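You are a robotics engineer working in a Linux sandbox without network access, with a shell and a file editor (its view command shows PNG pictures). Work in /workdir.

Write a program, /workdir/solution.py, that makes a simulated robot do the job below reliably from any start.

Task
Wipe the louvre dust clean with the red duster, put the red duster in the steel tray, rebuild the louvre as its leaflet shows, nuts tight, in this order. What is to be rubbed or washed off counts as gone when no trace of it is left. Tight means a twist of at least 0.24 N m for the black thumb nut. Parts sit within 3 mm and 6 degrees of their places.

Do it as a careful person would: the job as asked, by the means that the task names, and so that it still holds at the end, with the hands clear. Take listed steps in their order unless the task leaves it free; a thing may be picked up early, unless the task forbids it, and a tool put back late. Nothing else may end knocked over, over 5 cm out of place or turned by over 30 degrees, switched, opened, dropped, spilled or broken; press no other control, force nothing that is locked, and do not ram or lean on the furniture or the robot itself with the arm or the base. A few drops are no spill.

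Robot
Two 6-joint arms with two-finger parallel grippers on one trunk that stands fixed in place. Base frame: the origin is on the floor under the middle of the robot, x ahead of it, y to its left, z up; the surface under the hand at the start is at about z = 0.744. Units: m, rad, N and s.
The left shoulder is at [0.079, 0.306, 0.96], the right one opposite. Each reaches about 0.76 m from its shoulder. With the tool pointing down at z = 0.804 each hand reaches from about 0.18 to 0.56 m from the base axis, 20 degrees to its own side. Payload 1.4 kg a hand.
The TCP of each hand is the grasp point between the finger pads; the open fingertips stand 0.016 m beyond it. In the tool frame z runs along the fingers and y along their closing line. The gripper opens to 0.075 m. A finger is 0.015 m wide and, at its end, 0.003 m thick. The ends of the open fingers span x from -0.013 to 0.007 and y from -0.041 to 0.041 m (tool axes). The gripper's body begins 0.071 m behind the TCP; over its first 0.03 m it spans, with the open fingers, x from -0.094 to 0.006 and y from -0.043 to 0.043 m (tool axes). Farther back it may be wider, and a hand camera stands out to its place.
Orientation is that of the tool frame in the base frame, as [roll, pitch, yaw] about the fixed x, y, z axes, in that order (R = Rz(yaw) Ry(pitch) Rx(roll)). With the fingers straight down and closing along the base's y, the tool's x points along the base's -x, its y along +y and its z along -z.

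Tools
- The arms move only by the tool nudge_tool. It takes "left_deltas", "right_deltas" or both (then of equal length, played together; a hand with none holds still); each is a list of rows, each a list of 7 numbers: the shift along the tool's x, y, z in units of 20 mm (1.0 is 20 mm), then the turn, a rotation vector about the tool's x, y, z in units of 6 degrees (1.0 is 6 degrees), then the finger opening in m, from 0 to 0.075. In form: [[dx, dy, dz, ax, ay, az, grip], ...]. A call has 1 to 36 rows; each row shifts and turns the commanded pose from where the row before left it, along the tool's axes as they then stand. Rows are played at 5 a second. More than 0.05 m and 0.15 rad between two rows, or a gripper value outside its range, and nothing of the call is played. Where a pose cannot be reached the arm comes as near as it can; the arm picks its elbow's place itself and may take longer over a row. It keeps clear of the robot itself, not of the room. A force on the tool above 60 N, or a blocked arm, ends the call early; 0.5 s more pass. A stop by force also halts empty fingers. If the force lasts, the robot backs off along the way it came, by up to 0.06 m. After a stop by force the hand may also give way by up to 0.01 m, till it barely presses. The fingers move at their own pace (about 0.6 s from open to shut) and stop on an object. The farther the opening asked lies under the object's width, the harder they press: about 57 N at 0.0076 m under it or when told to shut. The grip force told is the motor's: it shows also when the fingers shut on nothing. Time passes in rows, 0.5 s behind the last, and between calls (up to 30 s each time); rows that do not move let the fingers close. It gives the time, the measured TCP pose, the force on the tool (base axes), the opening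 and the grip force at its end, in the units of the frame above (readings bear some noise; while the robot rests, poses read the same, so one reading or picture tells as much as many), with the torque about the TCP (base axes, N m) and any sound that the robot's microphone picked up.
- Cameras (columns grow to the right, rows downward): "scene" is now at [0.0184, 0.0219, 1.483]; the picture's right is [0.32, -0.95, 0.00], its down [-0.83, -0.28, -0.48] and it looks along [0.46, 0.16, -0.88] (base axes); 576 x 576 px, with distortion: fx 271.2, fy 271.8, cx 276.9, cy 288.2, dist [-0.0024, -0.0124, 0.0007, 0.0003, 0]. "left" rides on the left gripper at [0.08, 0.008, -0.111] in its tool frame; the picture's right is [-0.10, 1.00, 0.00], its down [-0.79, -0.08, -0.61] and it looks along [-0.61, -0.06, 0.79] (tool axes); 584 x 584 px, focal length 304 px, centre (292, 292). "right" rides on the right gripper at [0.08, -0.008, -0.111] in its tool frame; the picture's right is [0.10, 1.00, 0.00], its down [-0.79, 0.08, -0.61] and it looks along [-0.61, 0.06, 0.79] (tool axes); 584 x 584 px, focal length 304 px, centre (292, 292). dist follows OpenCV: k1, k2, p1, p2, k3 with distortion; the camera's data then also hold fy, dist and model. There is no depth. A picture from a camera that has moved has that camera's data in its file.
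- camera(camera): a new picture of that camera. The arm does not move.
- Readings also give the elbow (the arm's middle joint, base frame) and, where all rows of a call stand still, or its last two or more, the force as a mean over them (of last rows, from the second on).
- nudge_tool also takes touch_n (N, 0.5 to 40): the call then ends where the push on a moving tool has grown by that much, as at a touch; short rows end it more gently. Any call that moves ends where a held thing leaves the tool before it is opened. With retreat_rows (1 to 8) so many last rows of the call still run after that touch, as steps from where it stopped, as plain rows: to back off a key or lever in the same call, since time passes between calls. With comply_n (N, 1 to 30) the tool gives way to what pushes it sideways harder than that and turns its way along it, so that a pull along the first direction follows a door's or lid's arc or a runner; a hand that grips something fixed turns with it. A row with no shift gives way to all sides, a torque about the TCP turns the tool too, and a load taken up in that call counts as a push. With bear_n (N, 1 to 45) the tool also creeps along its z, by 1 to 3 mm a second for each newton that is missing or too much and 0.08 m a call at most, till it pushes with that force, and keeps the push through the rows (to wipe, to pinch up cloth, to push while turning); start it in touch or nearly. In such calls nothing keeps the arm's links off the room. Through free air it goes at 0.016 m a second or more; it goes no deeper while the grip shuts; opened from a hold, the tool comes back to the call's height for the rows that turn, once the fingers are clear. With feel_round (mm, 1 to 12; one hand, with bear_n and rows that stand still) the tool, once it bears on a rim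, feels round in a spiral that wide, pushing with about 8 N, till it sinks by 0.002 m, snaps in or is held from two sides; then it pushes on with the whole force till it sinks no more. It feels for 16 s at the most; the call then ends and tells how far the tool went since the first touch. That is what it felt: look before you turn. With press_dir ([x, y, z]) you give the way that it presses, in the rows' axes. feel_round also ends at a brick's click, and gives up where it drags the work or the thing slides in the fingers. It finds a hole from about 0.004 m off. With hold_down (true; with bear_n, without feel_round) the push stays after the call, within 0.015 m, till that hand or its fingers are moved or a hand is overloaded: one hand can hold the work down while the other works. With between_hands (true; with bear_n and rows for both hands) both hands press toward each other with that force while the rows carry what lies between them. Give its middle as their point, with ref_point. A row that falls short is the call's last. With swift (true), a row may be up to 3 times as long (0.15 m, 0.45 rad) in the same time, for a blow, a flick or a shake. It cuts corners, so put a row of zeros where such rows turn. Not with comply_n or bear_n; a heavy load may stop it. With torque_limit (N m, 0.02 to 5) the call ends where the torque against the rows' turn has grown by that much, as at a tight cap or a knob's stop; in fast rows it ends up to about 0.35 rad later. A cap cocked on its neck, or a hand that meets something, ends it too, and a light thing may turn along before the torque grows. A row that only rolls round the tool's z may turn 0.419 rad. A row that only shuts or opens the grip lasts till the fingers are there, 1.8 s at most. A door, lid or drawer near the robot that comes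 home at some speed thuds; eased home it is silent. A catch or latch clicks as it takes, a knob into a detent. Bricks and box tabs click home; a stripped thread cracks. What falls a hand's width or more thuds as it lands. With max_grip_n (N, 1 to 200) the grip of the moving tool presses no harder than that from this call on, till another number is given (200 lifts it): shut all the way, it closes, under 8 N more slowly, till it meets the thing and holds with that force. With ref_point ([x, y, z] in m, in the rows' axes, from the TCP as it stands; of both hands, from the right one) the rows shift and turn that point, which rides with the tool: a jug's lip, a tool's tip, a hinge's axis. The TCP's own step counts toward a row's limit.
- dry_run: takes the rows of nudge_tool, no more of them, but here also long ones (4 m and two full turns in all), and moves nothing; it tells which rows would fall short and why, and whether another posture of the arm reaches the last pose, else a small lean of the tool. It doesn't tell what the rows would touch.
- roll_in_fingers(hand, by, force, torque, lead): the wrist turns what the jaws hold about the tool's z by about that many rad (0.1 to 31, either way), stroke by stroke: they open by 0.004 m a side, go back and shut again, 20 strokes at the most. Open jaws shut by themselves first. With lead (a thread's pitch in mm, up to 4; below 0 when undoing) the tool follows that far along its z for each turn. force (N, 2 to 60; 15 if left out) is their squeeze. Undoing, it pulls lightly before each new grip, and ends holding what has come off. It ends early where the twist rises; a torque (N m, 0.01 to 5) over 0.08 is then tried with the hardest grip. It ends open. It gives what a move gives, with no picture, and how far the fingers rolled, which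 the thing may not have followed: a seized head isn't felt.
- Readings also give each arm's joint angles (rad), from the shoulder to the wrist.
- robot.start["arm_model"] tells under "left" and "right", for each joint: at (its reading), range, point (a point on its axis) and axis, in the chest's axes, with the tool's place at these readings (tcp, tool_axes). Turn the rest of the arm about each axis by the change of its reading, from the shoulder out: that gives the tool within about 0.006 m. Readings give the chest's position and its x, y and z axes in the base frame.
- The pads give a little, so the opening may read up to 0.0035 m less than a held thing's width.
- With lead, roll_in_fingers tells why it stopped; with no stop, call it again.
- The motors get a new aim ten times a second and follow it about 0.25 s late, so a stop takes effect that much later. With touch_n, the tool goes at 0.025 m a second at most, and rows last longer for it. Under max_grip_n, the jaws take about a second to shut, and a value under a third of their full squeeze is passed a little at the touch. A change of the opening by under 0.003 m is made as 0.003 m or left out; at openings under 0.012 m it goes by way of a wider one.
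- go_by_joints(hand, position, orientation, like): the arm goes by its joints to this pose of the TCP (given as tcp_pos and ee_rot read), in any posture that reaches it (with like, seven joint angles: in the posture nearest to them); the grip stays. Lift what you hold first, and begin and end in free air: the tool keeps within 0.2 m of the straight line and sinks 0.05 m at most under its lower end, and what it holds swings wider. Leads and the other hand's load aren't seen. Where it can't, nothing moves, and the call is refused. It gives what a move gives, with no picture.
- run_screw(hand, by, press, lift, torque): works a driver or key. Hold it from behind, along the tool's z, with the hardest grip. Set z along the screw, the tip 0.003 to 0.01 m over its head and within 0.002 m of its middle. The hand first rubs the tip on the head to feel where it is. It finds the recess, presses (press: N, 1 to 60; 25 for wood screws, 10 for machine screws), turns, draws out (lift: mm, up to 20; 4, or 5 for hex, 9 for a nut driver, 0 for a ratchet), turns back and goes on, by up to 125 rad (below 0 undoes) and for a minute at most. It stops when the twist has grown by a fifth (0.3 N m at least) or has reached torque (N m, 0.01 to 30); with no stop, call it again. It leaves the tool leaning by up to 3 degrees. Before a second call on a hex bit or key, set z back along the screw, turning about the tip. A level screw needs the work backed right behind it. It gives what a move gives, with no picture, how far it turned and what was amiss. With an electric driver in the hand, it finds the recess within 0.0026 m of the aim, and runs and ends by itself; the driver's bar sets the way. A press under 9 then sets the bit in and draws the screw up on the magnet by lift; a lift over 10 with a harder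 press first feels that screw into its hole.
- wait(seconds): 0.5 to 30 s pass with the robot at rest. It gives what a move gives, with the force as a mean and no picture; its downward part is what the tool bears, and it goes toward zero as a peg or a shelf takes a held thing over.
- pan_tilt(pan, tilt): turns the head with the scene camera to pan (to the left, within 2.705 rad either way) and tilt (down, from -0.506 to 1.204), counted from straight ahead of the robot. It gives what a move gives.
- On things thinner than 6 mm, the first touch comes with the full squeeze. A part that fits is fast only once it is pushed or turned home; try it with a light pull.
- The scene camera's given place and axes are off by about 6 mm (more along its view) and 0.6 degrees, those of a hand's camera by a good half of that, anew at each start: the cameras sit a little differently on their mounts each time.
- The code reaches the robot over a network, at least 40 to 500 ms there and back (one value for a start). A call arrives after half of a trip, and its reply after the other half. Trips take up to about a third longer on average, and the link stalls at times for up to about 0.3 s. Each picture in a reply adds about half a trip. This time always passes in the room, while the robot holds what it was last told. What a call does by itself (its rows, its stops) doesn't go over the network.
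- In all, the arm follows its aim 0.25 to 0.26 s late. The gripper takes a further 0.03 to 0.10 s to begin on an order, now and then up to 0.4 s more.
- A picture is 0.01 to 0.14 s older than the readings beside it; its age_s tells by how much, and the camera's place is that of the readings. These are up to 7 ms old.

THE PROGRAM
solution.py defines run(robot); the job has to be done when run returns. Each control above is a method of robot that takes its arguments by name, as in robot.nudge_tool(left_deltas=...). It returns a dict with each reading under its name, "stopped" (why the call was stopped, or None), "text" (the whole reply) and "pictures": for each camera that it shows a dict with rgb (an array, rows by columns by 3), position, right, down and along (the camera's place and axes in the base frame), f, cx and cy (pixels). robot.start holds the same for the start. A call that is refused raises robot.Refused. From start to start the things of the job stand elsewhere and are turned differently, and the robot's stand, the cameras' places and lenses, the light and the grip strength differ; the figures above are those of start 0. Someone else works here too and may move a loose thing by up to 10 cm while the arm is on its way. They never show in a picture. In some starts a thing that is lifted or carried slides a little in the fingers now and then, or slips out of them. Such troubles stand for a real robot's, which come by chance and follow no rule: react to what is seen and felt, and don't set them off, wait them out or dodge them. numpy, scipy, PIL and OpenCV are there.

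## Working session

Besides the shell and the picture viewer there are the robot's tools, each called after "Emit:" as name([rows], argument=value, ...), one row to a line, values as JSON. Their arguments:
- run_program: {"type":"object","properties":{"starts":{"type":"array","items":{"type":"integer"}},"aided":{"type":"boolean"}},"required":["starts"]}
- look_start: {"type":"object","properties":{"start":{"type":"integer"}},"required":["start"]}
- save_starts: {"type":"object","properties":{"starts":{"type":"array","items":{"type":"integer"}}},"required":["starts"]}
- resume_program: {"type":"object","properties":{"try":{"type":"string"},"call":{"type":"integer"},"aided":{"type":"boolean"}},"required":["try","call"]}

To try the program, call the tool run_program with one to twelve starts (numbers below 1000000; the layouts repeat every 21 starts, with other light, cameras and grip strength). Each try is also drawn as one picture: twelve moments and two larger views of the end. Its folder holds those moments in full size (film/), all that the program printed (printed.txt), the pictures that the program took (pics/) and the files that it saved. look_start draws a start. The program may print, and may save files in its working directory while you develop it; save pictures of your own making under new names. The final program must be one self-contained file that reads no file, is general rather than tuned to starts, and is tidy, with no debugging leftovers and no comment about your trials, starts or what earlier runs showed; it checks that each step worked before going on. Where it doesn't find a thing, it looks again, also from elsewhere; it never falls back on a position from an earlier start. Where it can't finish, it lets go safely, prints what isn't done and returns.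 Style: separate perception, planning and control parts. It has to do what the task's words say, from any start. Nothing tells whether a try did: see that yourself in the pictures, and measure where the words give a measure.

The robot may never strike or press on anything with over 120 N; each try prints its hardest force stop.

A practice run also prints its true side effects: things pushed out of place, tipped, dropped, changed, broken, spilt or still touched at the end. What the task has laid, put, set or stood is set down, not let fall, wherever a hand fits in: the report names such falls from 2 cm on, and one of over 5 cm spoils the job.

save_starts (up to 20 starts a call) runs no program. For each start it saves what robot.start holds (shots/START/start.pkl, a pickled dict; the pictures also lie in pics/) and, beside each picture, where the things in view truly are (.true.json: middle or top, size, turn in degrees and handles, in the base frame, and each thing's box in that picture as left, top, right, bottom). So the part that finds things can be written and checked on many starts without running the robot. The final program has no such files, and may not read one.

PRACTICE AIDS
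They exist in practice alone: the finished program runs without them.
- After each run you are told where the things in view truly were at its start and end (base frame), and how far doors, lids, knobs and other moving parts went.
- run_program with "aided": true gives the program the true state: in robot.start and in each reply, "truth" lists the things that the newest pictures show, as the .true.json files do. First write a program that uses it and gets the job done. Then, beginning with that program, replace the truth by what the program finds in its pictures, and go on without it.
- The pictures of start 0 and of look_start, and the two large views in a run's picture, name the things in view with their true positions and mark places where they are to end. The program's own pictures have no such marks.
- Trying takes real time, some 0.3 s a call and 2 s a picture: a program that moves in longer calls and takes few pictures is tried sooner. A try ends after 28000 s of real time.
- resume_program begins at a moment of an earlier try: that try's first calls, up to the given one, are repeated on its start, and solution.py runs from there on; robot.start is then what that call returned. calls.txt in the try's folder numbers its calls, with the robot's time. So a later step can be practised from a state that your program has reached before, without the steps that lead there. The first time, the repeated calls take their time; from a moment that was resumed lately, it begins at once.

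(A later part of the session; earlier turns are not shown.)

View /workdir/v/a.png

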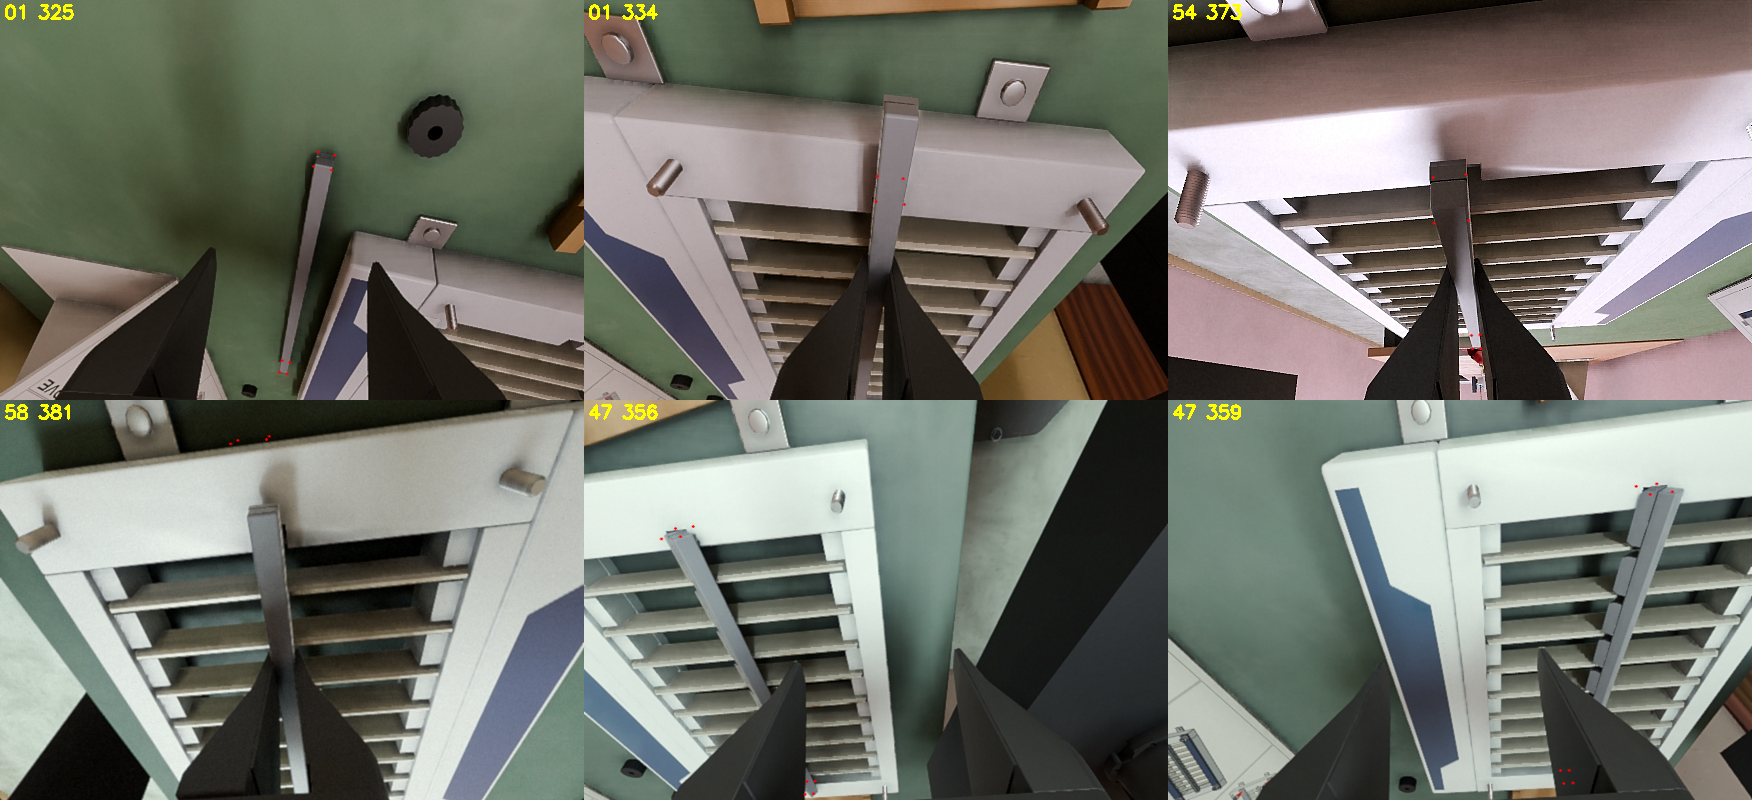

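```bash
cd /workdir/dev && cat dv.py | head -24; cat > t42.py <<'E'
"""t42 PARTS [every]: held_place against the truth, from shifted guesses"""
from dv import *
import re,multiprocessing as mp
cv2.setNumThreads(1)
num=lambda s:[float(x) for x in re.findall(r'-?\d+\.?\d*',s)]
WANT=eval('['+sys.argv[1]+']');EVERY=int(sys.argv[2]) if len(sys.argv)>2 else 1
def one(run):
    step='';cases={};out=[]
    for l in open(f'/workdir/keep/{run}/log.txt'):
        m=re.match(r'\[(\d+)\] +(.*)',l)
        if not m: continue
        t=m[2]
        if 'CHECKPOINT' in t: step=t
        P=[P for P in WANT if P.name in step]
        if P and t.startswith('held') and "'true'," in t:
            a,b=num(t.split('true')[1]),num(t.split('mine')[1])
            if norm(np.array(a[:3])-b[:3])<45: cases[int(m[1])]=P[0],a,b
    for r in data(run)['pics']:
        if r['n'] in cases and (r['n']%EVERY==0 or cases[r['n']][0] is not VANE):
            P,a,b=cases[r['n']];p=getpic(run,r)
            T=flat_pose(b[0]/1e3,b[1]/1e3,b[2]/1e3+P.size[2]/2,b[3]*DEG);T=T@pose([(np.array(a[:3])-b[:3])@T[:3,0]/1e3,0,0])
            res=[]
            for s in (0,12,-12,28,-28):
                Q=held_place(p,P,T@pose([s*MM,0,0]),r['tool']@pose(Grip.PAD),SEATS[P].tones,*([0.04] if 'reach' in held_place.__code__.co_varnames[:held_place.__code__.co_argcount] else []))
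                res.append(np.nan if Q is None else (inv(T)@Q@pose(-P.size[2]/2*UP))[0,3]*1000)
            out.append((P.name,run,r['n'],res,p.shows(ends_of(P,T)).any()))
    return out
runs=[f.split('/')[-1] for f in sorted(glob.glob('/workdir/keep/0[2-9]*')) if '026_' not in f]
with mp.Pool(2) as pool: R=sum(pool.map(one,runs,1),[])
for P in WANT:
    X=[r for r in R if r[0]==P.name];A=np.array([r[3] for r in X])
    print(P.name,len(A),'none',np.isnan(A).sum(0),'bad',(np.abs(A)>4.5).sum(0),'median',np.nanmedian(A[:,0]).round(1),'sd',np.std(A[:,0][np.abs(A[:,0])<4.5]).round(2))
    print('  ',*[f"{r[1][1:3]}_{r[1][9:]}:{r[2]}{np.round(r[3]).tolist()}".replace('.0','').replace(' ','') for r in X if (np.abs(r[3])>4.5).any() or np.isnan(r[3][0])][:22])
E
time python - BAR,STRIP,VANE 4 < t42.py 2>&1 | tail
```

```text
import subprocess,sys,pickle,glob,json,time
subprocess.run([sys.executable,'/workdir/dev/build.py','lib'])
from lib import *
from snaps import sheet,load
np.set_printoptions(precision=2,suppress=True,linewidth=200)
def shot(i):
    s=pickle.load(open(f'/workdir/shots/{i}/start.pkl','rb'));T={}
    for f in glob.glob(f'/workdir/shots/{i}/pics/*.true.json'):
        d=json.load(open(f))
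        for t in (d if isinstance(d,list) else d.get('things',d)): T[(t['name'],tuple(t.get('centre') or t['top']))]=t
    s['truth']=list(T.values());return s
def true_frame(truth):
    d=[t for t in truth if t['name']=='louvre dust']
    if not d: return None
    d=d[0];return flat_pose(*d['centre'],wrap((d['yaw']+90)*DEG,np.pi))@pose([-0.135,0,-0.0005])
def dots(img,pic,points,col=(255,0,0),sc=1,r=12):
    for u,v in pic.project(points):
        if abs(u)<2000 and abs(v)<2000: cv2.circle(img,(int(((u+.5)*sc-.5)*16),int(((v+.5)*sc-.5)*16)),r,col,-1,cv2.LINE_AA,4)
    return img
def canvas(pic,sc=1,blind=False):
    o=np.clip(pic.raw,0,255)
    if blind: o=o+(pic.blind[...,None]>0)*np.array([0,0,60])
    return cv2.resize(np.clip(o,0,255).astype(np.uint8),None,fx=sc,fy=sc,interpolation=cv2.INTER_CUBIC)
def show_fit(img,f,col=(255,0,0),sc=1):
tie bar 73 none [ 6 10 14  8 19] bad [11 11 20 10 25] median 1.6 sd 1.93
   20_1:366[3,3,-17,4,-17] 20_12:588[6,nan,7,6,6] 20_13:228[-1,-1,-1,-1,-17] 20_13:265[-1,-1,-1,-1,-19] 20_3:349[4,2,4,-0,5] 20_5:384[-0,-0,-14,nan,-14] 20_8:343[-0,-1,-12,-0,-14] 20_9:343[-15,3,-15,3,-16] 22_15:354[nan,nan,nan,nan,nan] 22_16:431[5,5,-18,5,-18] 22_18:590[4,-14,-14,4,nan] 22_18:629[nan,4,nan,nan,nan] 22_24:380[nan,nan,-2,0,-1] 22_25:346[-1,-1,-1,-1,-5] 22_30:325[-13,-13,-13,4,-14] 22_31:473[nan,nan,nan,nan,nan] 23_42:325[3,3,3,3,-16] 23_43:354[5,5,-16,5,-16] 23_44:299[6,7,nan,7,nan] 23_51:323[3,3,-12,3,-13] 23_52:342[3,nan,2,3,-21] 23_56:332[-3,-3,-12,-3,-12]
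trim strip 142 none [0 0 1 2 2] bad [13 18 18 21 17] median 1.5 sd 1.34
   20_10:458[5,5,5,5,5] 20_3:394[1,1,1,56,1] 20_7:250[23,23,-12,41,-28] 20_7:369[0,12,-12,43,-28] 22_24:452[5,5,5,6,5] 22_28:488[1,5,-1,5,nan] 22_31:566[6,6,6,6,6] 22_31:598[5,5,5,5,5] 22_31:630[5,5,6,5,5] 22_31:662[6,6,6,6,6] 23_44:386[19,22,-12,66,-28] 23_45:427[2,2,2,66,2] 23_50:412[4,4,4,5,4] 23_51:387[1,5,5,nan,6] 27_84:403[0,0,0,18,0] 27_84:459[6,6,6,7,6] 27_84:482[2,5,7,5,7] 27_84:505[5,5,5,5,6] 27_84:521[3,6,5,6,5] 31_47:404[-5,-6,-5,-5,-23] 31_49:563[-1,24,-12,32,-28] 31_58:455[5,5,5,5,5]
vane 130 none [ 1  1  1  0 14] bad [ 2  5  4  8 22] median 0.7 sd 0.7
   20_12:188[1,1,1,1,-31] 20_2:276[0,1,1,1,-9] 20_3:152[0,0,0,0,-34] 20_9:80[1,1,1,1,-31] 20_9:184[1,1,1,1,-30] 20_9:236[0,0,0,0,-31] 22_18:132[-1,-1,-1,-1,-12] 22_18:240[1,1,1,1,-33] 22_27:256[1,1,1,1,-31] 22_28:248[2,2,2,27,-28] 22_28:272[2,2,2,26,2] 22_30:80[-1,-1,-1,-1,-6] 22_31:256[1,1,1,1,-32] 22_31:392[nan,nan,1,-5,1] 23_50:96[0,0,0,0,-31] 23_50:196[1,1,1,1,-10] 23_56:308[1,1,1,1,-31] 27_59:176[0,0,0,0,-36] 27_76:240[1,12,1,23,1] 27_76:264[1,12,1,30,1] 27_76:288[2,14,2,28,2] 31_34:152[0,0,0,0,-37]
real	1m18.115s
user	2m21.074s
sys	0m0.881s
```

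```bash
cd /workdir/dev && cat > t43.py <<'E'
"""t43 PART 20_1:366 ...: crops round the true end of held parts"""
from dv import *
import re
num=lambda s:[float(x) for x in re.findall(r'-?\d+\.?\d*',s)]
ims=[];P=eval(sys.argv[1])
for c in sys.argv[2:]:
    a,n=c.split(':');run='0'+a.replace('_','_start');n=int(n)
    t=[m[2] for l in open(f'/workdir/keep/{run}/log.txt') if (m:=re.match(r'\[(\d+)\] +(held.*)',l)) and int(m[1])==n][0]
    a,b=num(t.split('true')[1]),num(t.split('mine')[1]);r=[r for r in data(run)['pics'] if r['n']==n][0];p=getpic(run,r)
    T=flat_pose(b[0]/1e3,b[1]/1e3,b[2]/1e3+P.size[2]/2,b[3]*DEG);T=T@pose([(np.array(a[:3])-b[:3])@T[:3,0]/1e3,0,0])
    im=canvas(p);dots(im,p,P.box(T).corners(),(0,255,0),r=18)
    w=70 if P is not STRIP else 130;ims.append(label(np.ascontiguousarray(im[:300,292-w:292+w]),c))
sheet(ims,'a',11 if P is not STRIP else 6)
E
python - BAR 20_1:366 20_12:588 20_13:228 20_5:384 20_8:343 20_9:343 22_15:354 22_16:431 22_18:590 22_18:629 22_24:380 22_30:325 22_31:473 23_42:325 23_43:354 23_44:299 23_51:323 23_52:342 23_56:332 31_101:334 31_54:373 31_58:381 < t43.py
```

```text
(no output)
```

View /workdir/v/a.png

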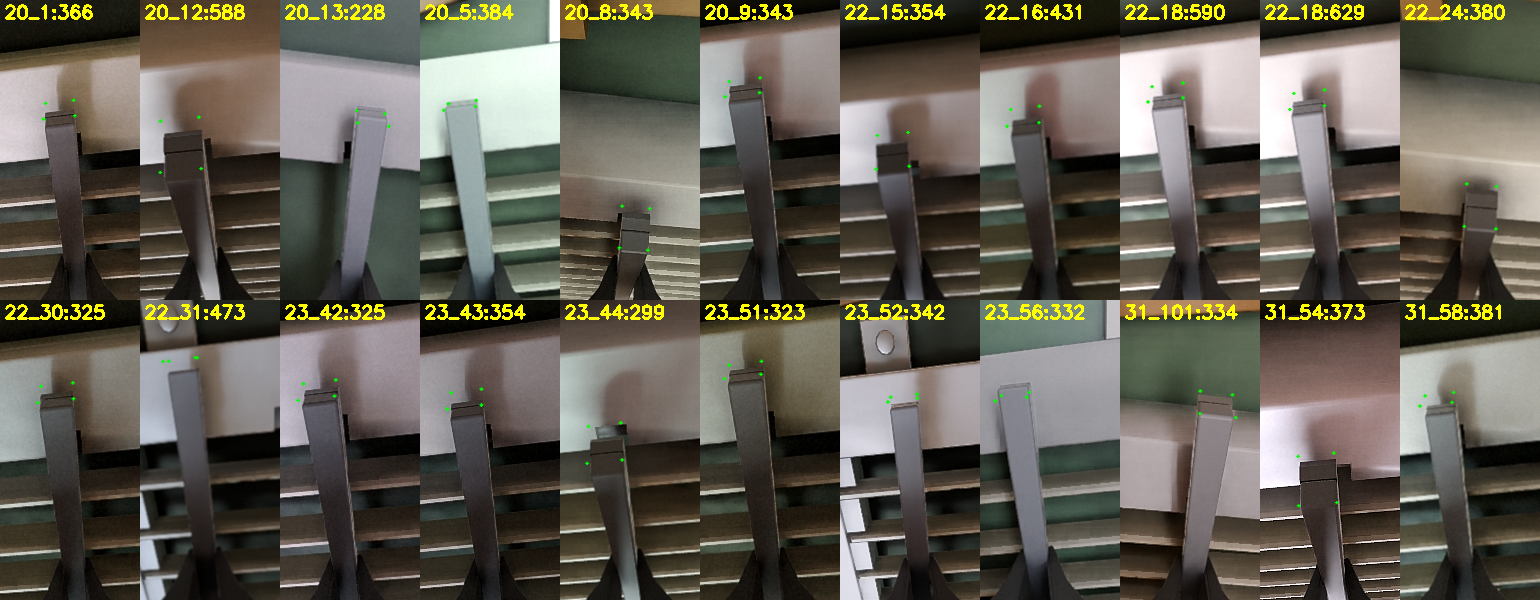

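```bash
cd /workdir/dev && sed -i 's/>4.5/>7.5/g' t42.py && python - <<'E'
from ed import *
cut('30','''    rises = [picture.read(picture.tone(tone), across, np.nan)''','def by_ends','''    values = np.array([picture.read(picture.tone(tone), across, np.nan) for tone in tones])
    near, wide = np.nan_to_num(values @ [1, 1, 0, -1, -1, 0]), np.nan_to_num(values @ [0, 0, 0.6, 0, 0, -0.6])
    return np.sign(near) * np.maximum(np.abs(near) - np.abs(wide), 0) * picture.shows(world)


''')
E
time python - BAR,STRIP,VANE 4 < t42.py 2>&1 | tail
```

```text
tie bar 73 none [ 4  6  7  7 18] bad [ 1  2  7  5 14] median 1.3 sd 1.79
   20_12:627[1,1,1,1,-18] 20_7:218[1,1,1,1,-17] 20_8:343[-0,nan,-12,6,-14] 20_9:343[2,3,3,3,-16] 22_15:354[nan,nan,nan,nan,nan] 22_18:555[nan,nan,2,2,nan] 22_18:704[nan,nan,nan,nan,nan] 22_30:325[2,2,-13,2,-28] 22_31:473[nan,nan,nan,nan,nan] 23_42:325[2,2,3,2,-16] 23_43:354[4,4,4,3,-17] 23_51:323[2,3,-12,3,-13] 23_57:321[6,8,-4,8,5] 23_61:332[1,1,-18,1,nan] 27_46:514[0,35,-12,35,-28] 27_54:401[6,6,6,12,5] 27_84:317[2,2,2,2,-18] 31_101:334[2,3,-21,1,-21] 31_54:373[9,4,-12,11,-28] 31_54:398[3,4,4,9,3] 31_54:423[4,4,4,2,-28] 31_54:439[1,1,1,1,-18]
trim strip 142 none [0 0 0 3 1] bad [2 7 5 8 5] median 1.4 sd 1.39
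   20_3:394[1,1,1,56,1] 20_7:250[23,23,-12,41,-28] 20_7:369[0,12,-12,43,-28] 22_18:747[1,1,1,68,1] 23_44:386[0,19,-12,66,-28] 23_45:427[1,44,1,66,1] 27_84:431[0,13,-0,14,-0] 31_47:404[-22,-23,-22,3,-23] 31_49:563[-1,24,-12,32,-28]
vane 130 none [ 0  0  7  0 32] bad [ 5  7 21  8 42] median 0.4 sd 0.95
   20_1:312[0,1,1,0,-33] 20_12:92[2,2,2,2,-30] 20_12:164[1,1,-32,1,-32] 20_12:188[1,1,1,1,-31] 20_3:152[0,0,-34,0,-34] 20_7:160[0,-0,-0,-0,-33] 20_7:184[-0,-0,-0,1,-34] 20_8:92[0,0,-32,0,-32] 20_8:248[0,1,0,1,-33] 20_8:276[1,1,-32,0,-32] 20_9:80[1,1,1,1,-31] 20_9:160[1,1,-32,1,-32] 20_9:184[1,1,-30,1,-30] 20_9:236[0,0,-31,0,-31] 20_9:300[-0,0,-32,0,-32] 22_18:240[1,0,-33,1,-33] 22_25:240[1,1,1,1,-34] 22_27:256[1,1,1,1,-31] 22_27:284[1,1,-33,1,-33] 22_27:308[1,1,-0,1,-33] 22_28:248[8,12,8,27,8] 22_28:272[1,13,2,31,2]
real	1m22.292s
user	2m29.035s
sys	0m1.030s
```

```bash
cd /workdir/dev && python - <<'E'
from ed import *
cut('30','def by_ends(','def spread(','''def sides_of(picture, part, places, stations, tones, blur=1.5):
    """How plainly a long part's two sides show at stations along it, for each of many places; and which are in view."""
    corners = np.stack(grid(stations, (-0.5, 0.5), (0, -1)), -1) * part.size
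    pixels = picture.project(apply(places, corners)).reshape(len(places), -1, 4, 2)
    normals = picture.normals(place_of(places), places[:, :3, 0])[:, None]
    order = np.argsort((pixels[:, len(stations) // 2] * normals).sum(-1))
    left, right = (picture.agreement(pixels[np.arange(len(places)), :, order[:, corner]], side * normals, tones, blur)
                   for corner, side in ((0, 1), (3, -1)))
    return (left * right) ** 2, picture.shows(apply(places, corners[::4]))


def break_of_sides(picture, part, place, shifts, tones):
    """For each shift of a long part along itself, how much plainer its sides are just within its ends than beyond them."""
    stations = span(0.8, 0.005)
    plain, shown = (values[0] for values in sides_of(picture, part, place[None], stations, tones))
    if not shown.any():
        return 0
    probes = shifts[:, None, None, None] + np.multiply.outer([-1, 1], part.size[0] / 2 + np.outer([-1, 1], np.arange(3, 16) * MM))
    return np.interp(probes / part.size[0], stations[shown], plain[shown]).mean(3).sum(1) @ [1, -1]


def by_ends(pictures, part, place, tones, reach):
    """Slides a long part along itself to where its ends and holes stand out most. Also tells how much they do."""
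    shifts = span(reach, 0.4 * MM)
    places, scores, support = place @ pose(np.outer(shifts, [1, 0, 0])), 0, -0.2 * np.abs(shifts) / reach
    for picture in pictures:
        ends, marks = part.end_features(apply(inv(place), [picture.eye])[0])
        scores += 2 * np.tanh(sharpness(picture, places, ends, tones) / 30).mean((0, 2))
        support += break_of_sides(picture, part, place, shifts, tones)
        for edges in marks:
            rises = np.abs(sharpness(picture, places, edges, ["dark", "bluish"])).max(0)
            scores += 0.3 * soft(np.median(rises, 1), 3, 14)
    best = np.argmax(scores + support)
    return places[best], scores[best] / len(pictures)


''')
cut('55','    def sides(self','    def ridges(','')
sub('55',('self.sides(picture, laid(self.part, ends[:, 0], ends[:, 1], roll), span(0.35, 0.05), 2)','sides_of(picture, self.part, laid(self.part, ends[:, 0], ends[:, 1], roll), span(0.35, 0.05), self.tones, 2)'),
('self.sides(picture, laid(self.part, a, b, roll), span(0.35, 0.025), 1.2)','sides_of(picture, self.part, laid(self.part, a, b, roll), span(0.35, 0.025), self.tones, 1.2)'),
('self.sides(view, places, stations, 1.5)','sides_of(view, self.part, places, stations, self.tones)'))
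E
time python - BAR,STRIP,VANE 4 < t42.py 2>&1 | tail
```

```text
tie bar 73 none [ 4  7  3  9 13] bad [1 4 3 5 3] median 1.2 sd 1.74
   20_8:343[-0,nan,-12,6,-14] 22_15:354[nan,nan,nan,nan,nan] 22_18:555[nan,nan,2,2,nan] 22_18:704[nan,nan,nan,nan,nan] 22_31:473[nan,nan,nan,nan,nan] 23_44:299[4,nan,22,nan,5] 23_57:321[6,8,7,8,5] 27_46:514[0,41,-12,41,-28] 27_54:401[6,6,6,12,5] 31_101:334[2,8,2,8,2] 31_54:373[25,11,6,11,-8]
trim strip 142 none [0 0 1 1 2] bad [5 5 4 6 5] median 1.5 sd 1.4
   20_7:250[16,17,17,22,12] 20_7:369[40,47,-12,47,-28] 22_25:398[-1,-1,-1,-1,-66] 22_28:488[18,18,nan,18,nan] 23_44:386[20,21,19,25,12] 27_84:403[0,0,0,14,0] 31_49:563[24,24,24,24,-28]
vane 130 none [0 0 0 0 3] bad [2 6 2 8 4] median 0.3 sd 0.99
   22_28:248[1,13,1,27,-28] 22_28:272[1,13,2,33,-28] 27_76:240[4,4,3,29,3] 27_76:264[4,12,7,30,4] 27_76:288[3,12,4,32,3] 27_97:312[3,3,3,26,3] 31_34:252[15,15,14,19,-68] 31_49:308[26,26,26,26,-28]
real	1m31.232s
user	2m44.768s
sys	0m1.037s
```

```bash
cd /workdir/dev && sed -i 's/ims=\[\];P=eval(sys.argv\[1\])/ims=[]/; s/for c in sys.argv\[2:\]:/for c in sys.argv[1:]:\n    if ":" not in c: P=eval(c);continue/; s/w=70 if P is not STRIP else 130/w=90/; s/11 if P is not STRIP else 6/9/' t43.py && python - BAR 22_18:555 22_18:704 27_46:514 23_57:321 STRIP 20_7:250 20_7:369 22_28:488 23_44:386 31_49:563 31_47:404 VANE 22_28:248 27_76:240 27_97:312 31_34:252 31_49:308 < t43.py
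```

```text
(no output)
```

View /workdir/v/a.png

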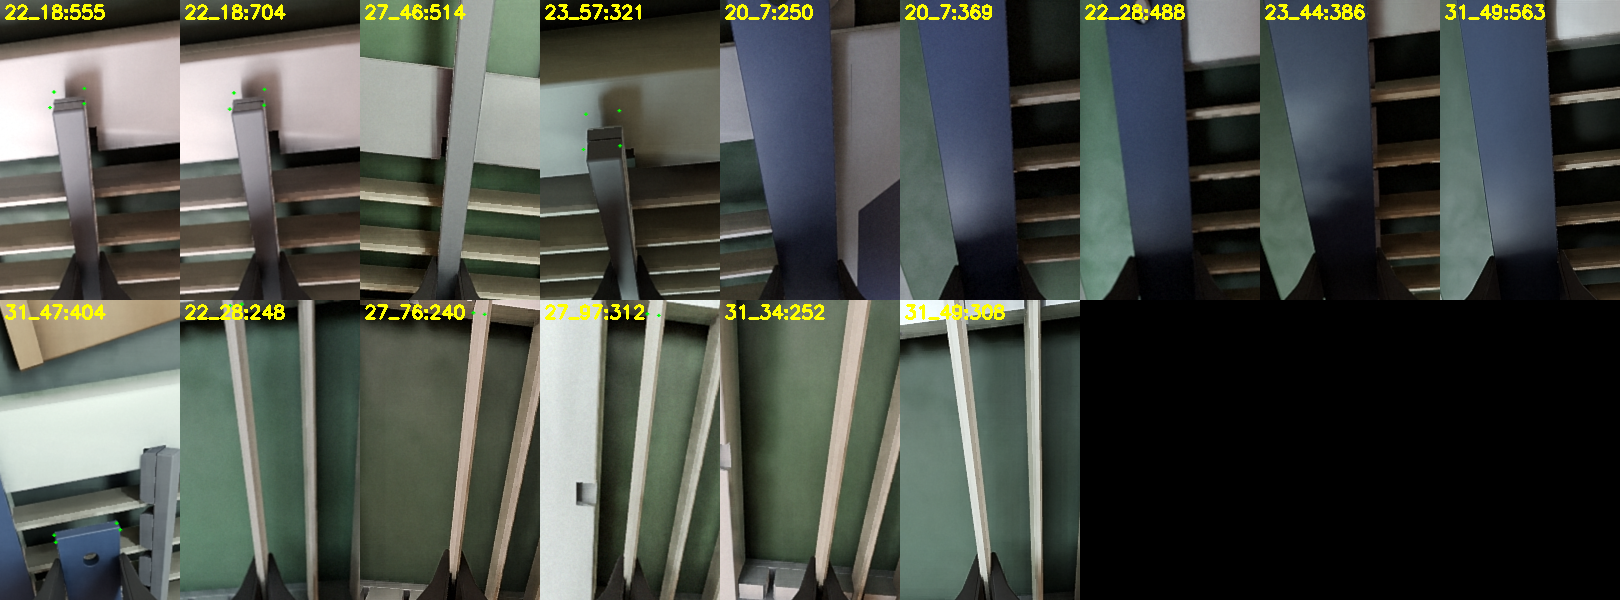

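```bash
cd /workdir/dev && sed -e 's/^            res=\[\]/            Q,pl=by_ends([p],P,T,SEATS[P].tones,0.04);d=(inv(T)@Q)[0,3];br=float(np.ravel(break_of_sides(p,P,T,np.array([d]),SEATS[P].tones))[0]);out.append((P.name,abs(d)<0.0075 and p.shows(ends_of(P,T)).any(),pl,br,Fit(p,P,Q,spread(.2,.3),tones=SEATS[P].tones).share));continue/' -e '/^for P in WANT/,$d' t42.py > /tmp/t.py; cat >> /tmp/t.py <<'E'
for P in WANT:
    A=np.array([r[1:] for r in R if r[0]==P.name]);G=A[A[:,0]>0];B=A[A[:,0]==0]
    print(P.name,'true: plain',np.percentile(G[:,1],[0,2,5,10,50]),'sum',np.percentile(G[:,1]+G[:,2],[0,2,5,10,50]),'share',np.percentile(G[:,3],[0,2,5,10,50]));print('   false',B[:,1:3].T)
E
python - BAR,STRIP,VANE 1 < /tmp/t.py 2>&1 | tail -20
```

```text
tie bar true: plain [0.29 0.31 0.37 0.41 0.51] sum [0.38 0.44 0.5  0.54 0.8 ] share [0.38 0.44 0.46 0.48 0.72]
   false [[0.   0.18]
 [0.   0.32]]
trim strip true: plain [0.13 0.32 0.37 0.53 0.95] sum [0.13 0.33 0.52 0.88 1.59] share [0.39 0.43 0.5  0.55 0.79]
   false [[0.48 0.76 0.09 0.   0.78 0.82 0.13 0.66 0.93 0.09 0.35 0.72 0.63 0.64 1.49 0.45 0.   1.04]
 [0.21 0.85 0.55 0.   0.11 0.85 0.02 0.77 0.34 0.81 0.66 0.19 0.57 0.17 0.81 0.87 0.   0.27]]
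vane true: plain [0.22 0.49 0.51 0.55 0.65] sum [0.42 1.33 1.38 1.44 1.58] share [0.53 0.63 0.64 0.65 0.67]
   false [[ 0.27  0.1   0.22  0.13  0.15  0.35  0.26  0.24  0.21  0.24  0.21  0.21  0.29  0.23  0.24  0.18  0.3   0.24  0.29  0.27  0.24  0.25  0.25  0.26  0.28  0.23  0.24  0.21  0.23  0.2   0.21  0.21
   0.2   0.22  0.23  0.19]
 [-0.    0.45  0.72 -0.05 -0.02  0.03 -0.01 -0.02  0.04  0.03  0.02  0.02  0.03  0.44 -0.02  0.02  0.32  0.22  0.04  0.01  0.53  0.56  0.54  0.55  0.03  0.05  0.05  0.07  0.63  0.02  0.88  0.06
   0.04  0.06  0.01 -0.07]]
```

```bash
cd /workdir/dev && python - <<'E'
from ed import *
sub('50',('def held_place(picture, part, place, pads, tones, reach):','def held_place(picture, part, place, pads, tones):'),
('''        guess, plainness = by_ends([picture], part, fit.place, tones, reach)
        fit = Fit(picture, part, guess, doubt / 2, tones=tones)
''','''        guess, plainness = by_ends([picture], part, fit.place, tones, 0.04)
        has_end = plainness > 0.4 or picture.shows(ends_of(part, fit.place)).any()
        fit = Fit(picture, part, guess if has_end else fit.place, doubt / 2, tones=tones)
'''),('fit.share > 0.5 and not lacks_end','fit.share > 0.42 and not lacks_end'),('lacks_end = plainness < 0.1 and','lacks_end = plainness < 0.2 and'))
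sub('85',(', seat.tones, 0.04 if lift or self.misfits else 0.022)',', seat.tones)'))
E
time python - BAR,STRIP,VANE 4 < t42.py 2>&1 | tail; python - <<'E'
import glob,re
num=lambda s:[float(x) for x in re.findall(r'-?\d+\.?\d*',s)]
for f in sorted(glob.glob('/workdir/keep/0[23][0-9]*/log.txt')):
    step='';out=[];last=None
    for l in open(f):
        m=re.match(r'\[(\d+)\] +(.*)',l)
        if not m: continue
        t=m[2]
        if 'CHECKPOINT' in t: step=t
        if t.startswith('sits True') and "'true'," in t and num(t)[-1]>3: print(f.split('/')[-2],m[1],step[15:35],num(t))
E
```

```text
tie bar 73 none [ 2  3  2  4 10] bad [ 0  4  2  4 25] median 1.3 sd 1.72
   20_13:228[-1,-1,-1,-1,-28] 20_5:384[-0,-0,-0,-0,-28] 20_8:343[-0,12,-12,6,-14] 20_9:343[2,3,-2,3,-28] 22_14:336[-0,-0,-0,-0,-28] 22_15:354[nan,nan,nan,nan,nan] 22_18:590[4,3,3,3,-28] 22_18:666[2,3,3,2,-28] 22_18:704[2,2,2,2,-28] 22_25:346[-1,-1,-1,-1,-28] 22_30:325[0,1,1,1,-28] 23_42:325[2,2,3,2,-28] 23_43:354[4,4,4,3,-28] 23_51:323[2,3,2,3,-28] 23_56:332[-3,-3,-3,-3,-28] 23_56:346[-3,-3,-3,nan,-28] 23_57:321[6,8,7,8,5] 23_60:352[2,2,2,2,-28] 23_61:332[1,1,1,1,-19] 27_46:514[0,12,-12,28,-28] 27_54:401[6,6,6,12,5] 27_84:317[2,2,2,2,-28]
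trim strip 142 none [0 0 0 3 0] bad [0 5 6 3 7] median 1.4 sd 1.4
   20_7:250[0,12,-12,nan,-28] 20_7:369[0,12,-12,28,-28] 22_25:398[-1,-1,-1,-1,-28] 22_26:402[1,1,1,1,-28] 22_28:488[-1,11,-12,nan,-28] 22_31:535[1,1,-12,1,1] 23_44:386[0,12,-12,nan,-28] 27_84:403[0,0,0,14,0] 31_49:563[-0,12,-12,24,-28]
vane 130 none [0 1 1 7 9] bad [ 0  5  8  1 10] median 0.2 sd 0.77
   22_28:248[0,nan,-12,nan,-28] 22_28:272[0,13,-12,nan,-28] 22_31:392[1,1,nan,1,-28] 27_76:240[-0,4,-12,nan,-28] 27_76:264[-0,12,-12,nan,-28] 27_76:288[-0,12,-12,nan,-28] 27_97:312[-0,3,-12,nan,-28] 31_34:252[-0,12,-12,nan,-28] 31_49:308[-0,12,-12,26,-28] 31_49:348[-0,-0,-0,-0,-28]
027_start54 424 fitting the tie bar  [-2.0, 0.8, 2.0, 43.0]
027_start59 364 fitting the tie bar  [1.5, 3.2, 4.0, 5.0]
031_start47 359 fitting the tie bar  [-1.6, -0.2, 3.0, 43.0]
real	1m32.937s
user	2m48.028s
sys	0m1.213s
```

```bash
cd /workdir/dev && sed -i 's/has_end = plainness > 0.4 /has_end = plainness > 0.36 /' ../src/50_finding.py && cat > t44.py <<'E'
"""t44 PART [all]: seat checks against the truth"""
from dv import *
import re,multiprocessing as mp
cv2.setNumThreads(1)
num=lambda s:[float(x) for x in re.findall(r'-?\d+\.?\d*',s)]
P=eval(sys.argv[1]);STEPS={s[0]:s[-1] for s in Job(None).steps}
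def cases(run):
    step='';out=[];last=''
    for l in open(f'/workdir/keep/{run}/log.txt'):
        m=re.match(r'\[(\d+)\] +(.*)',l)
        if not m: continue
        t=m[2]
        if 'CHECKPOINT' in t: step=t[15:].split(' t ')[0]
        if t.startswith('seen'): n=int(m[1])
        if t.startswith(('driven','in ')): last=t
        if P.name.split()[-1] in step and step in STEPS and t.startswith('sits') and "'true'," in t: out.append((n,STEPS[step],num(t),last.startswith('driven')))
    if not out: return
    d=data(run);pics=d['pics']
    for n,goal,tr,driven in out:
        rs=[r for r in pics if r['n']<=n][-2:];room=room_at(d,rs[-1])
        yield n,goal,tr,[getpic(run,r) for r in rs],[t.box() for t in room.things if t.fitted and not(t.part is P and SEARCHES[P].overlap(goal,t.place))]
def one(run):
    out=[];seat=SEATS[P]
    for n,goal,tr,ps,screens in cases(run):
        Q=seated_place(ps,P,goal,seat.misfits,seat.tones,screens)
        e=np.array(tr[:3])-place_of(goal)*1000+P.size[2]*500*UP
        if Q is not None:
            D=inv(goal)@Q;ms=((ends_of(P,D)-ends_of(P,pose()))*1000).round(1)
        out.append((f"{run[1:3]}_{run[9:]}:{n}",e.round(),tr[3],Q is not None and seat.holds(goal,Q),None if Q is None else f"x{ms[0,0]} y{ms[:,1]} z{ms[:,2]} roll {D[2,1]/DEG:.0f}"))
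    return out
runs=[f.split('/')[-1] for f in sorted(glob.glob('/workdir/keep/0[2-9]*')) if '026_' not in f]
if sys.argv[-1]!='lib':
  with mp.Pool(2) as pool: R=sum(pool.map(one,runs,1),[])
  n=0
  for r in R:
    good=abs(r[1][2])<2.5 and r[2]<4 and norm(r[1][:2])<7
    if not(good and r[3]) or len(sys.argv)>2: print(re.sub(' +',' ',' '.join(map(str,['ok ' if good==r[3] else 'XXX',*r]))).replace('. ',' '))
    else: n+=1
  print(n,'good and accepted')
E
time python - BAR all < t44.py 2>&1 | tail -70
```

```text
ok 20_5:404 [-0 1 0.] 0.0 True x-0.2 y[0.8 0.3] z[1.9 1.1] roll 0
ok 20_6:398 [0 1 0.] 0.0 True x0.4 y[-0.3 0.4] z[2 0.1] roll 0
ok 20_7:238 [1 1 0.] 0.0 True x0.6 y[ 0.3 -0.2] z[1.4 1.8] roll -0
ok 20_8:366 [1 3 1.] 0.0 True x0.2 y[-0.4 -0.7] z[1 0.9] roll -0
ok 20_9:361 [ 1 -0 0.] 0.0 True x-0.9 y[-0.4 0.2] z[2.1 1.5] roll 0
ok 22_14:365 [6 7 7.] 0.0 False x7.1 y[-6.4 -3.8] z[8.3 8.1] roll -0
ok 22_15:386 [2 0 4.] 1.0 False x1.2 y[-0.3 -0.7] z[7.5 2.4] roll 0
ok 22_15:417 [1 1 0.] 0.0 True x1.1 y[-0.3 -0.3] z[3.6 1.4] roll -0
ok 22_16:451 [1 1 0.] 0.0 True x-0.3 y[-0.1 -0.1] z[3 1.7] roll -0
ok 22_17:395 [0 2 0.] 0.0 True x0.7 y[-0.3 0.4] z[ 1.6 -0.1] roll -0
ok 22_18:543 [1 2 4.] 1.0 False x-0.1 y[-1.3 -0.4] z[8.3 1.9] roll 0
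ok 22_18:578 [2 1 4.] 1.0 False x-0.7 y[-0.7 -0.6] z[7.1 2 ] roll -0
ok 22_18:617 [2 1 4.] 1.0 False x-1.1 y[-2.1 -0.6] z[9.4 1.5] roll 0
ok 22_18:654 [2 1 4.] 1.0 False x1.2 y[-2.1 -0.4] z[9.8 1.2] roll 0
ok 22_18:692 [2 2 4.] 1.0 False x1.3 y[-2.5 -0.4] z[9.7 1.2] roll 0
ok 22_18:734 [1 2 4.] 3.0 False x-0.9 y[-0.7 -0.1] z[7.1 2 ] roll -0
ok 22_24:402 [1 3 0.] 0.0 True x1.1 y[-0.4 0.1] z[1.2 0.9] roll -0
ok 22_25:368 [1 1 0.] 0.0 True x-0.2 y[-0.5 0.1] z[1.7 0.7] roll 0
ok 22_26:390 [1 0 0.] 0.0 True x-0.1 y[0.6 0.1] z[2.2 0.2] roll 0
ok 22_27:403 [ 1 -1 0.] 0.0 True x-0.8 y[-0.3 0.4] z[1.5 0.6] roll 0
ok 22_28:438 [1 3 0.] 0.0 True x0.8 y[-0.4 -0.3] z[2.9 1.5] roll 0
ok 22_30:350 [1 3 0.] 0.0 True x0.7 y[-0.4 -0.2] z[2.5 1.3] roll 0
ok 22_31:522 [-0 2 1.] 0.0 True x-0.1 y[0.6 0.3] z[1.1 0.9] roll 0
ok 23_42:344 [0 2 1.] 0.0 True x1.2 y[-0.3 0.6] z[2.3 2 ] roll -0
ok 23_43:375 [ 2 -0 0.] 0.0 True x0.2 y[-0.7 -0.4] z[1.6 1.9] roll -0
ok 23_44:326 [0 2 0.] 0.0 True x0.4 y[ 0.3 -0.4] z[2.7 1.5] roll -0
ok 23_45:414 [1 2 0.] 0.0 True x0.4 y[-0.6 -0.1] z[1.2 1.1] roll -0
ok 23_50:362 [-0 3 1.] 0.0 True x0.2 y[0.1 0.1] z[1.4 0.2] roll -0
ok 23_51:342 [1 1 0.] 0.0 True x-0.4 y[ 0.1 -0.5] z[1.9 1.4] roll -0
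ok 23_52:398 [1 1 1.] 0.0 True x1.0 y[-0.3 -0.7] z[0.6 1.6] roll -0
XXX 23_53:347 [ 0 -1 0.] 0.0 False x1.5 y[2 2.] z[6.9 9.6] roll 0
ok 23_53:353 [ 0 -1 0.] 0.0 True x-0.1 y[ 0.3 -0.6] z[3.6 2.4] roll 0
ok 23_56:365 [0 3 0.] 0.0 True x-0.4 y[0.7 0 ] z[1.9 0.2] roll 0
ok 23_57:347 [1 2 0.] 0.0 True x0.3 y[ 0.1 -0.5] z[2.6 1.7] roll -0
ok 23_60:381 [ 2 -0 4.] 1.0 False x-0.9 y[-1.5 -0.3] z[8.5 1.7] roll 0
ok 23_60:387 [ 2 -0 4.] 1.0 False x-1.5 y[-1.6 -0.4] z[8.6 1.8] roll 0
ok 23_60:424 [ 0 -1 0.] 0.0 True x0.9 y[-0.5 -0.2] z[2.8 1.4] roll -0
ok 23_61:358 [0 1 1.] 0.0 True x0.5 y[-0.4 0.1] z[2.7 1.6] roll -0
ok 27_46:328 [ 2 -84 4.] 3.0 False x-0.2 y[-0.3 -0.2] z[ 7.6 -2.3] roll -0
ok 27_46:334 [ 2 -84 4.] 3.0 False x-0.4 y[-0.5 0.2] z[ 7.7 -3 ] roll -0
ok 27_46:376 [ 2 -84 4.] 3.0 False x-0.6 y[-0.4 -0.4] z[ 7.9 -3.3] roll 0
ok 27_46:382 [ 2 -84 4.] 3.0 False x-0.4 y[-0.5 -0.2] z[ 8 -3.6] roll 0
ok 27_46:422 [ 2 -84 4.] 3.0 False x2.0 y[-0.5 -4.5] z[ 7.9 -3.2] roll 0
ok 27_46:428 [ 2 -84 4.] 3.0 False x-0.8 y[-0.4 -4.7] z[ 8 -3.3] roll 0
ok 27_48:387 [0 2 0.] 0.0 True x-0.4 y[-0.4 0.2] z[1.6 1 ] roll 0
XXX 27_54:424 [-2 1 2.] 43.0 True x0.6 y[1.9 1.8] z[ 1.1 -0.9] roll 0
ok 27_59:358 [2 3 4.] 5.0 False x1.1 y[-0.7 -0.5] z[2.5 4.8] roll 0
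XXX 27_59:364 [2 3 4.] 5.0 True x1.1 y[-0.7 -0.3] z[2.5 4.2] roll 0
ok 27_76:335 [1 3 1.] 0.0 True x-0.6 y[0.4 0.3] z[1.4 1.3] roll 0
ok 27_84:336 [2 0 1.] 0.0 True x-0.2 y[-0.1 -0.2] z[2.1 1.5] roll -0
ok 27_97:374 [1 2 1.] 0.0 True x-0.4 y[0.6 0.3] z[1.7 0.3] roll 0
ok 31_100:351 [0 2 0.] 0.0 True x0.3 y[ 0.2 -0 ] z[0.7 2.4] roll -0
ok 31_101:360 [ 1 -28 3.] 2.0 False x-0.1 y[-0.5 -0.4] z[7.9 0.3] roll 0
ok 31_101:372 [ 1 -28 3.] 2.0 False x-0.3 y[-0.6 -0.2] z[7.9 0.6] roll 0
ok 31_101:415 [0 2 0.] 0.0 True x0.9 y[-0.4 0.2] z[1.6 1.2] roll 0
ok 31_34:357 [1 2 1.] 0.0 True x-0.4 y[ 0.7 -0.2] z[1.3 1.2] roll 0
ok 31_46:344 [1 2 4.] 2.0 False x0.6 y[-0.7 0.4] z[1.8 6.5] roll 0
ok 31_46:356 [1 2 4.] 2.0 False x0.4 y[-0.7 0.5] z[1.8 6 ] roll 0
ok 31_46:397 [1 0 0.] 0.0 True x-0.1 y[-0.4 -0.3] z[1.6 0.8] roll 0
XXX 31_47:359 [-2 -0 3.] 43.0 True x-0.2 y[3.5 1.9] z[-3.2 -1.9] roll 0
ok 31_49:521 [2 1 0.] 0.0 True x0.6 y[-0.5 -0.5] z[2.6 1.4] roll -0
ok 31_54:455 [-0 0 0.] 0.0 True x-0.1 y[ 0.1 -0.2] z[1.8 1.9] roll -0
ok 31_55:366 [1 3 1.] 0.0 True x1.9 y[-0.5 0.3] z[1.3 2 ] roll 0
ok 31_58:351 [ 6 -5 7.] 0.0 False x2.4 y[-3.1 -2.3] z[12.8 13.1] roll 0
ok 31_58:363 [ 6 -5 7.] 0.0 False x2.5 y[-2.7 -2.2] z[12.5 13.4] roll -0
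ok 31_58:415 [0 4 0.] 0.0 True x1.0 y[-0.3 0.3] z[2.3 1.7] roll 0
ok 31_59:340 [2 1 0.] 0.0 True x0.1 y[-0.3 -0.2] z[1.7 0.7] roll 0
ok 31_76:529 [2 4 1.] 0.0 True x-0.3 y[-0.6 -0.1] z[1.4 0.9] roll -0
ok 31_97:355 [1 1 1.] 0.0 True x-0.1 y[-0.5 -0.1] z[1.5 1.2] roll 0
0 good and accepted
real	1m22.151s
user	2m27.763s
sys	0m4.256s
```

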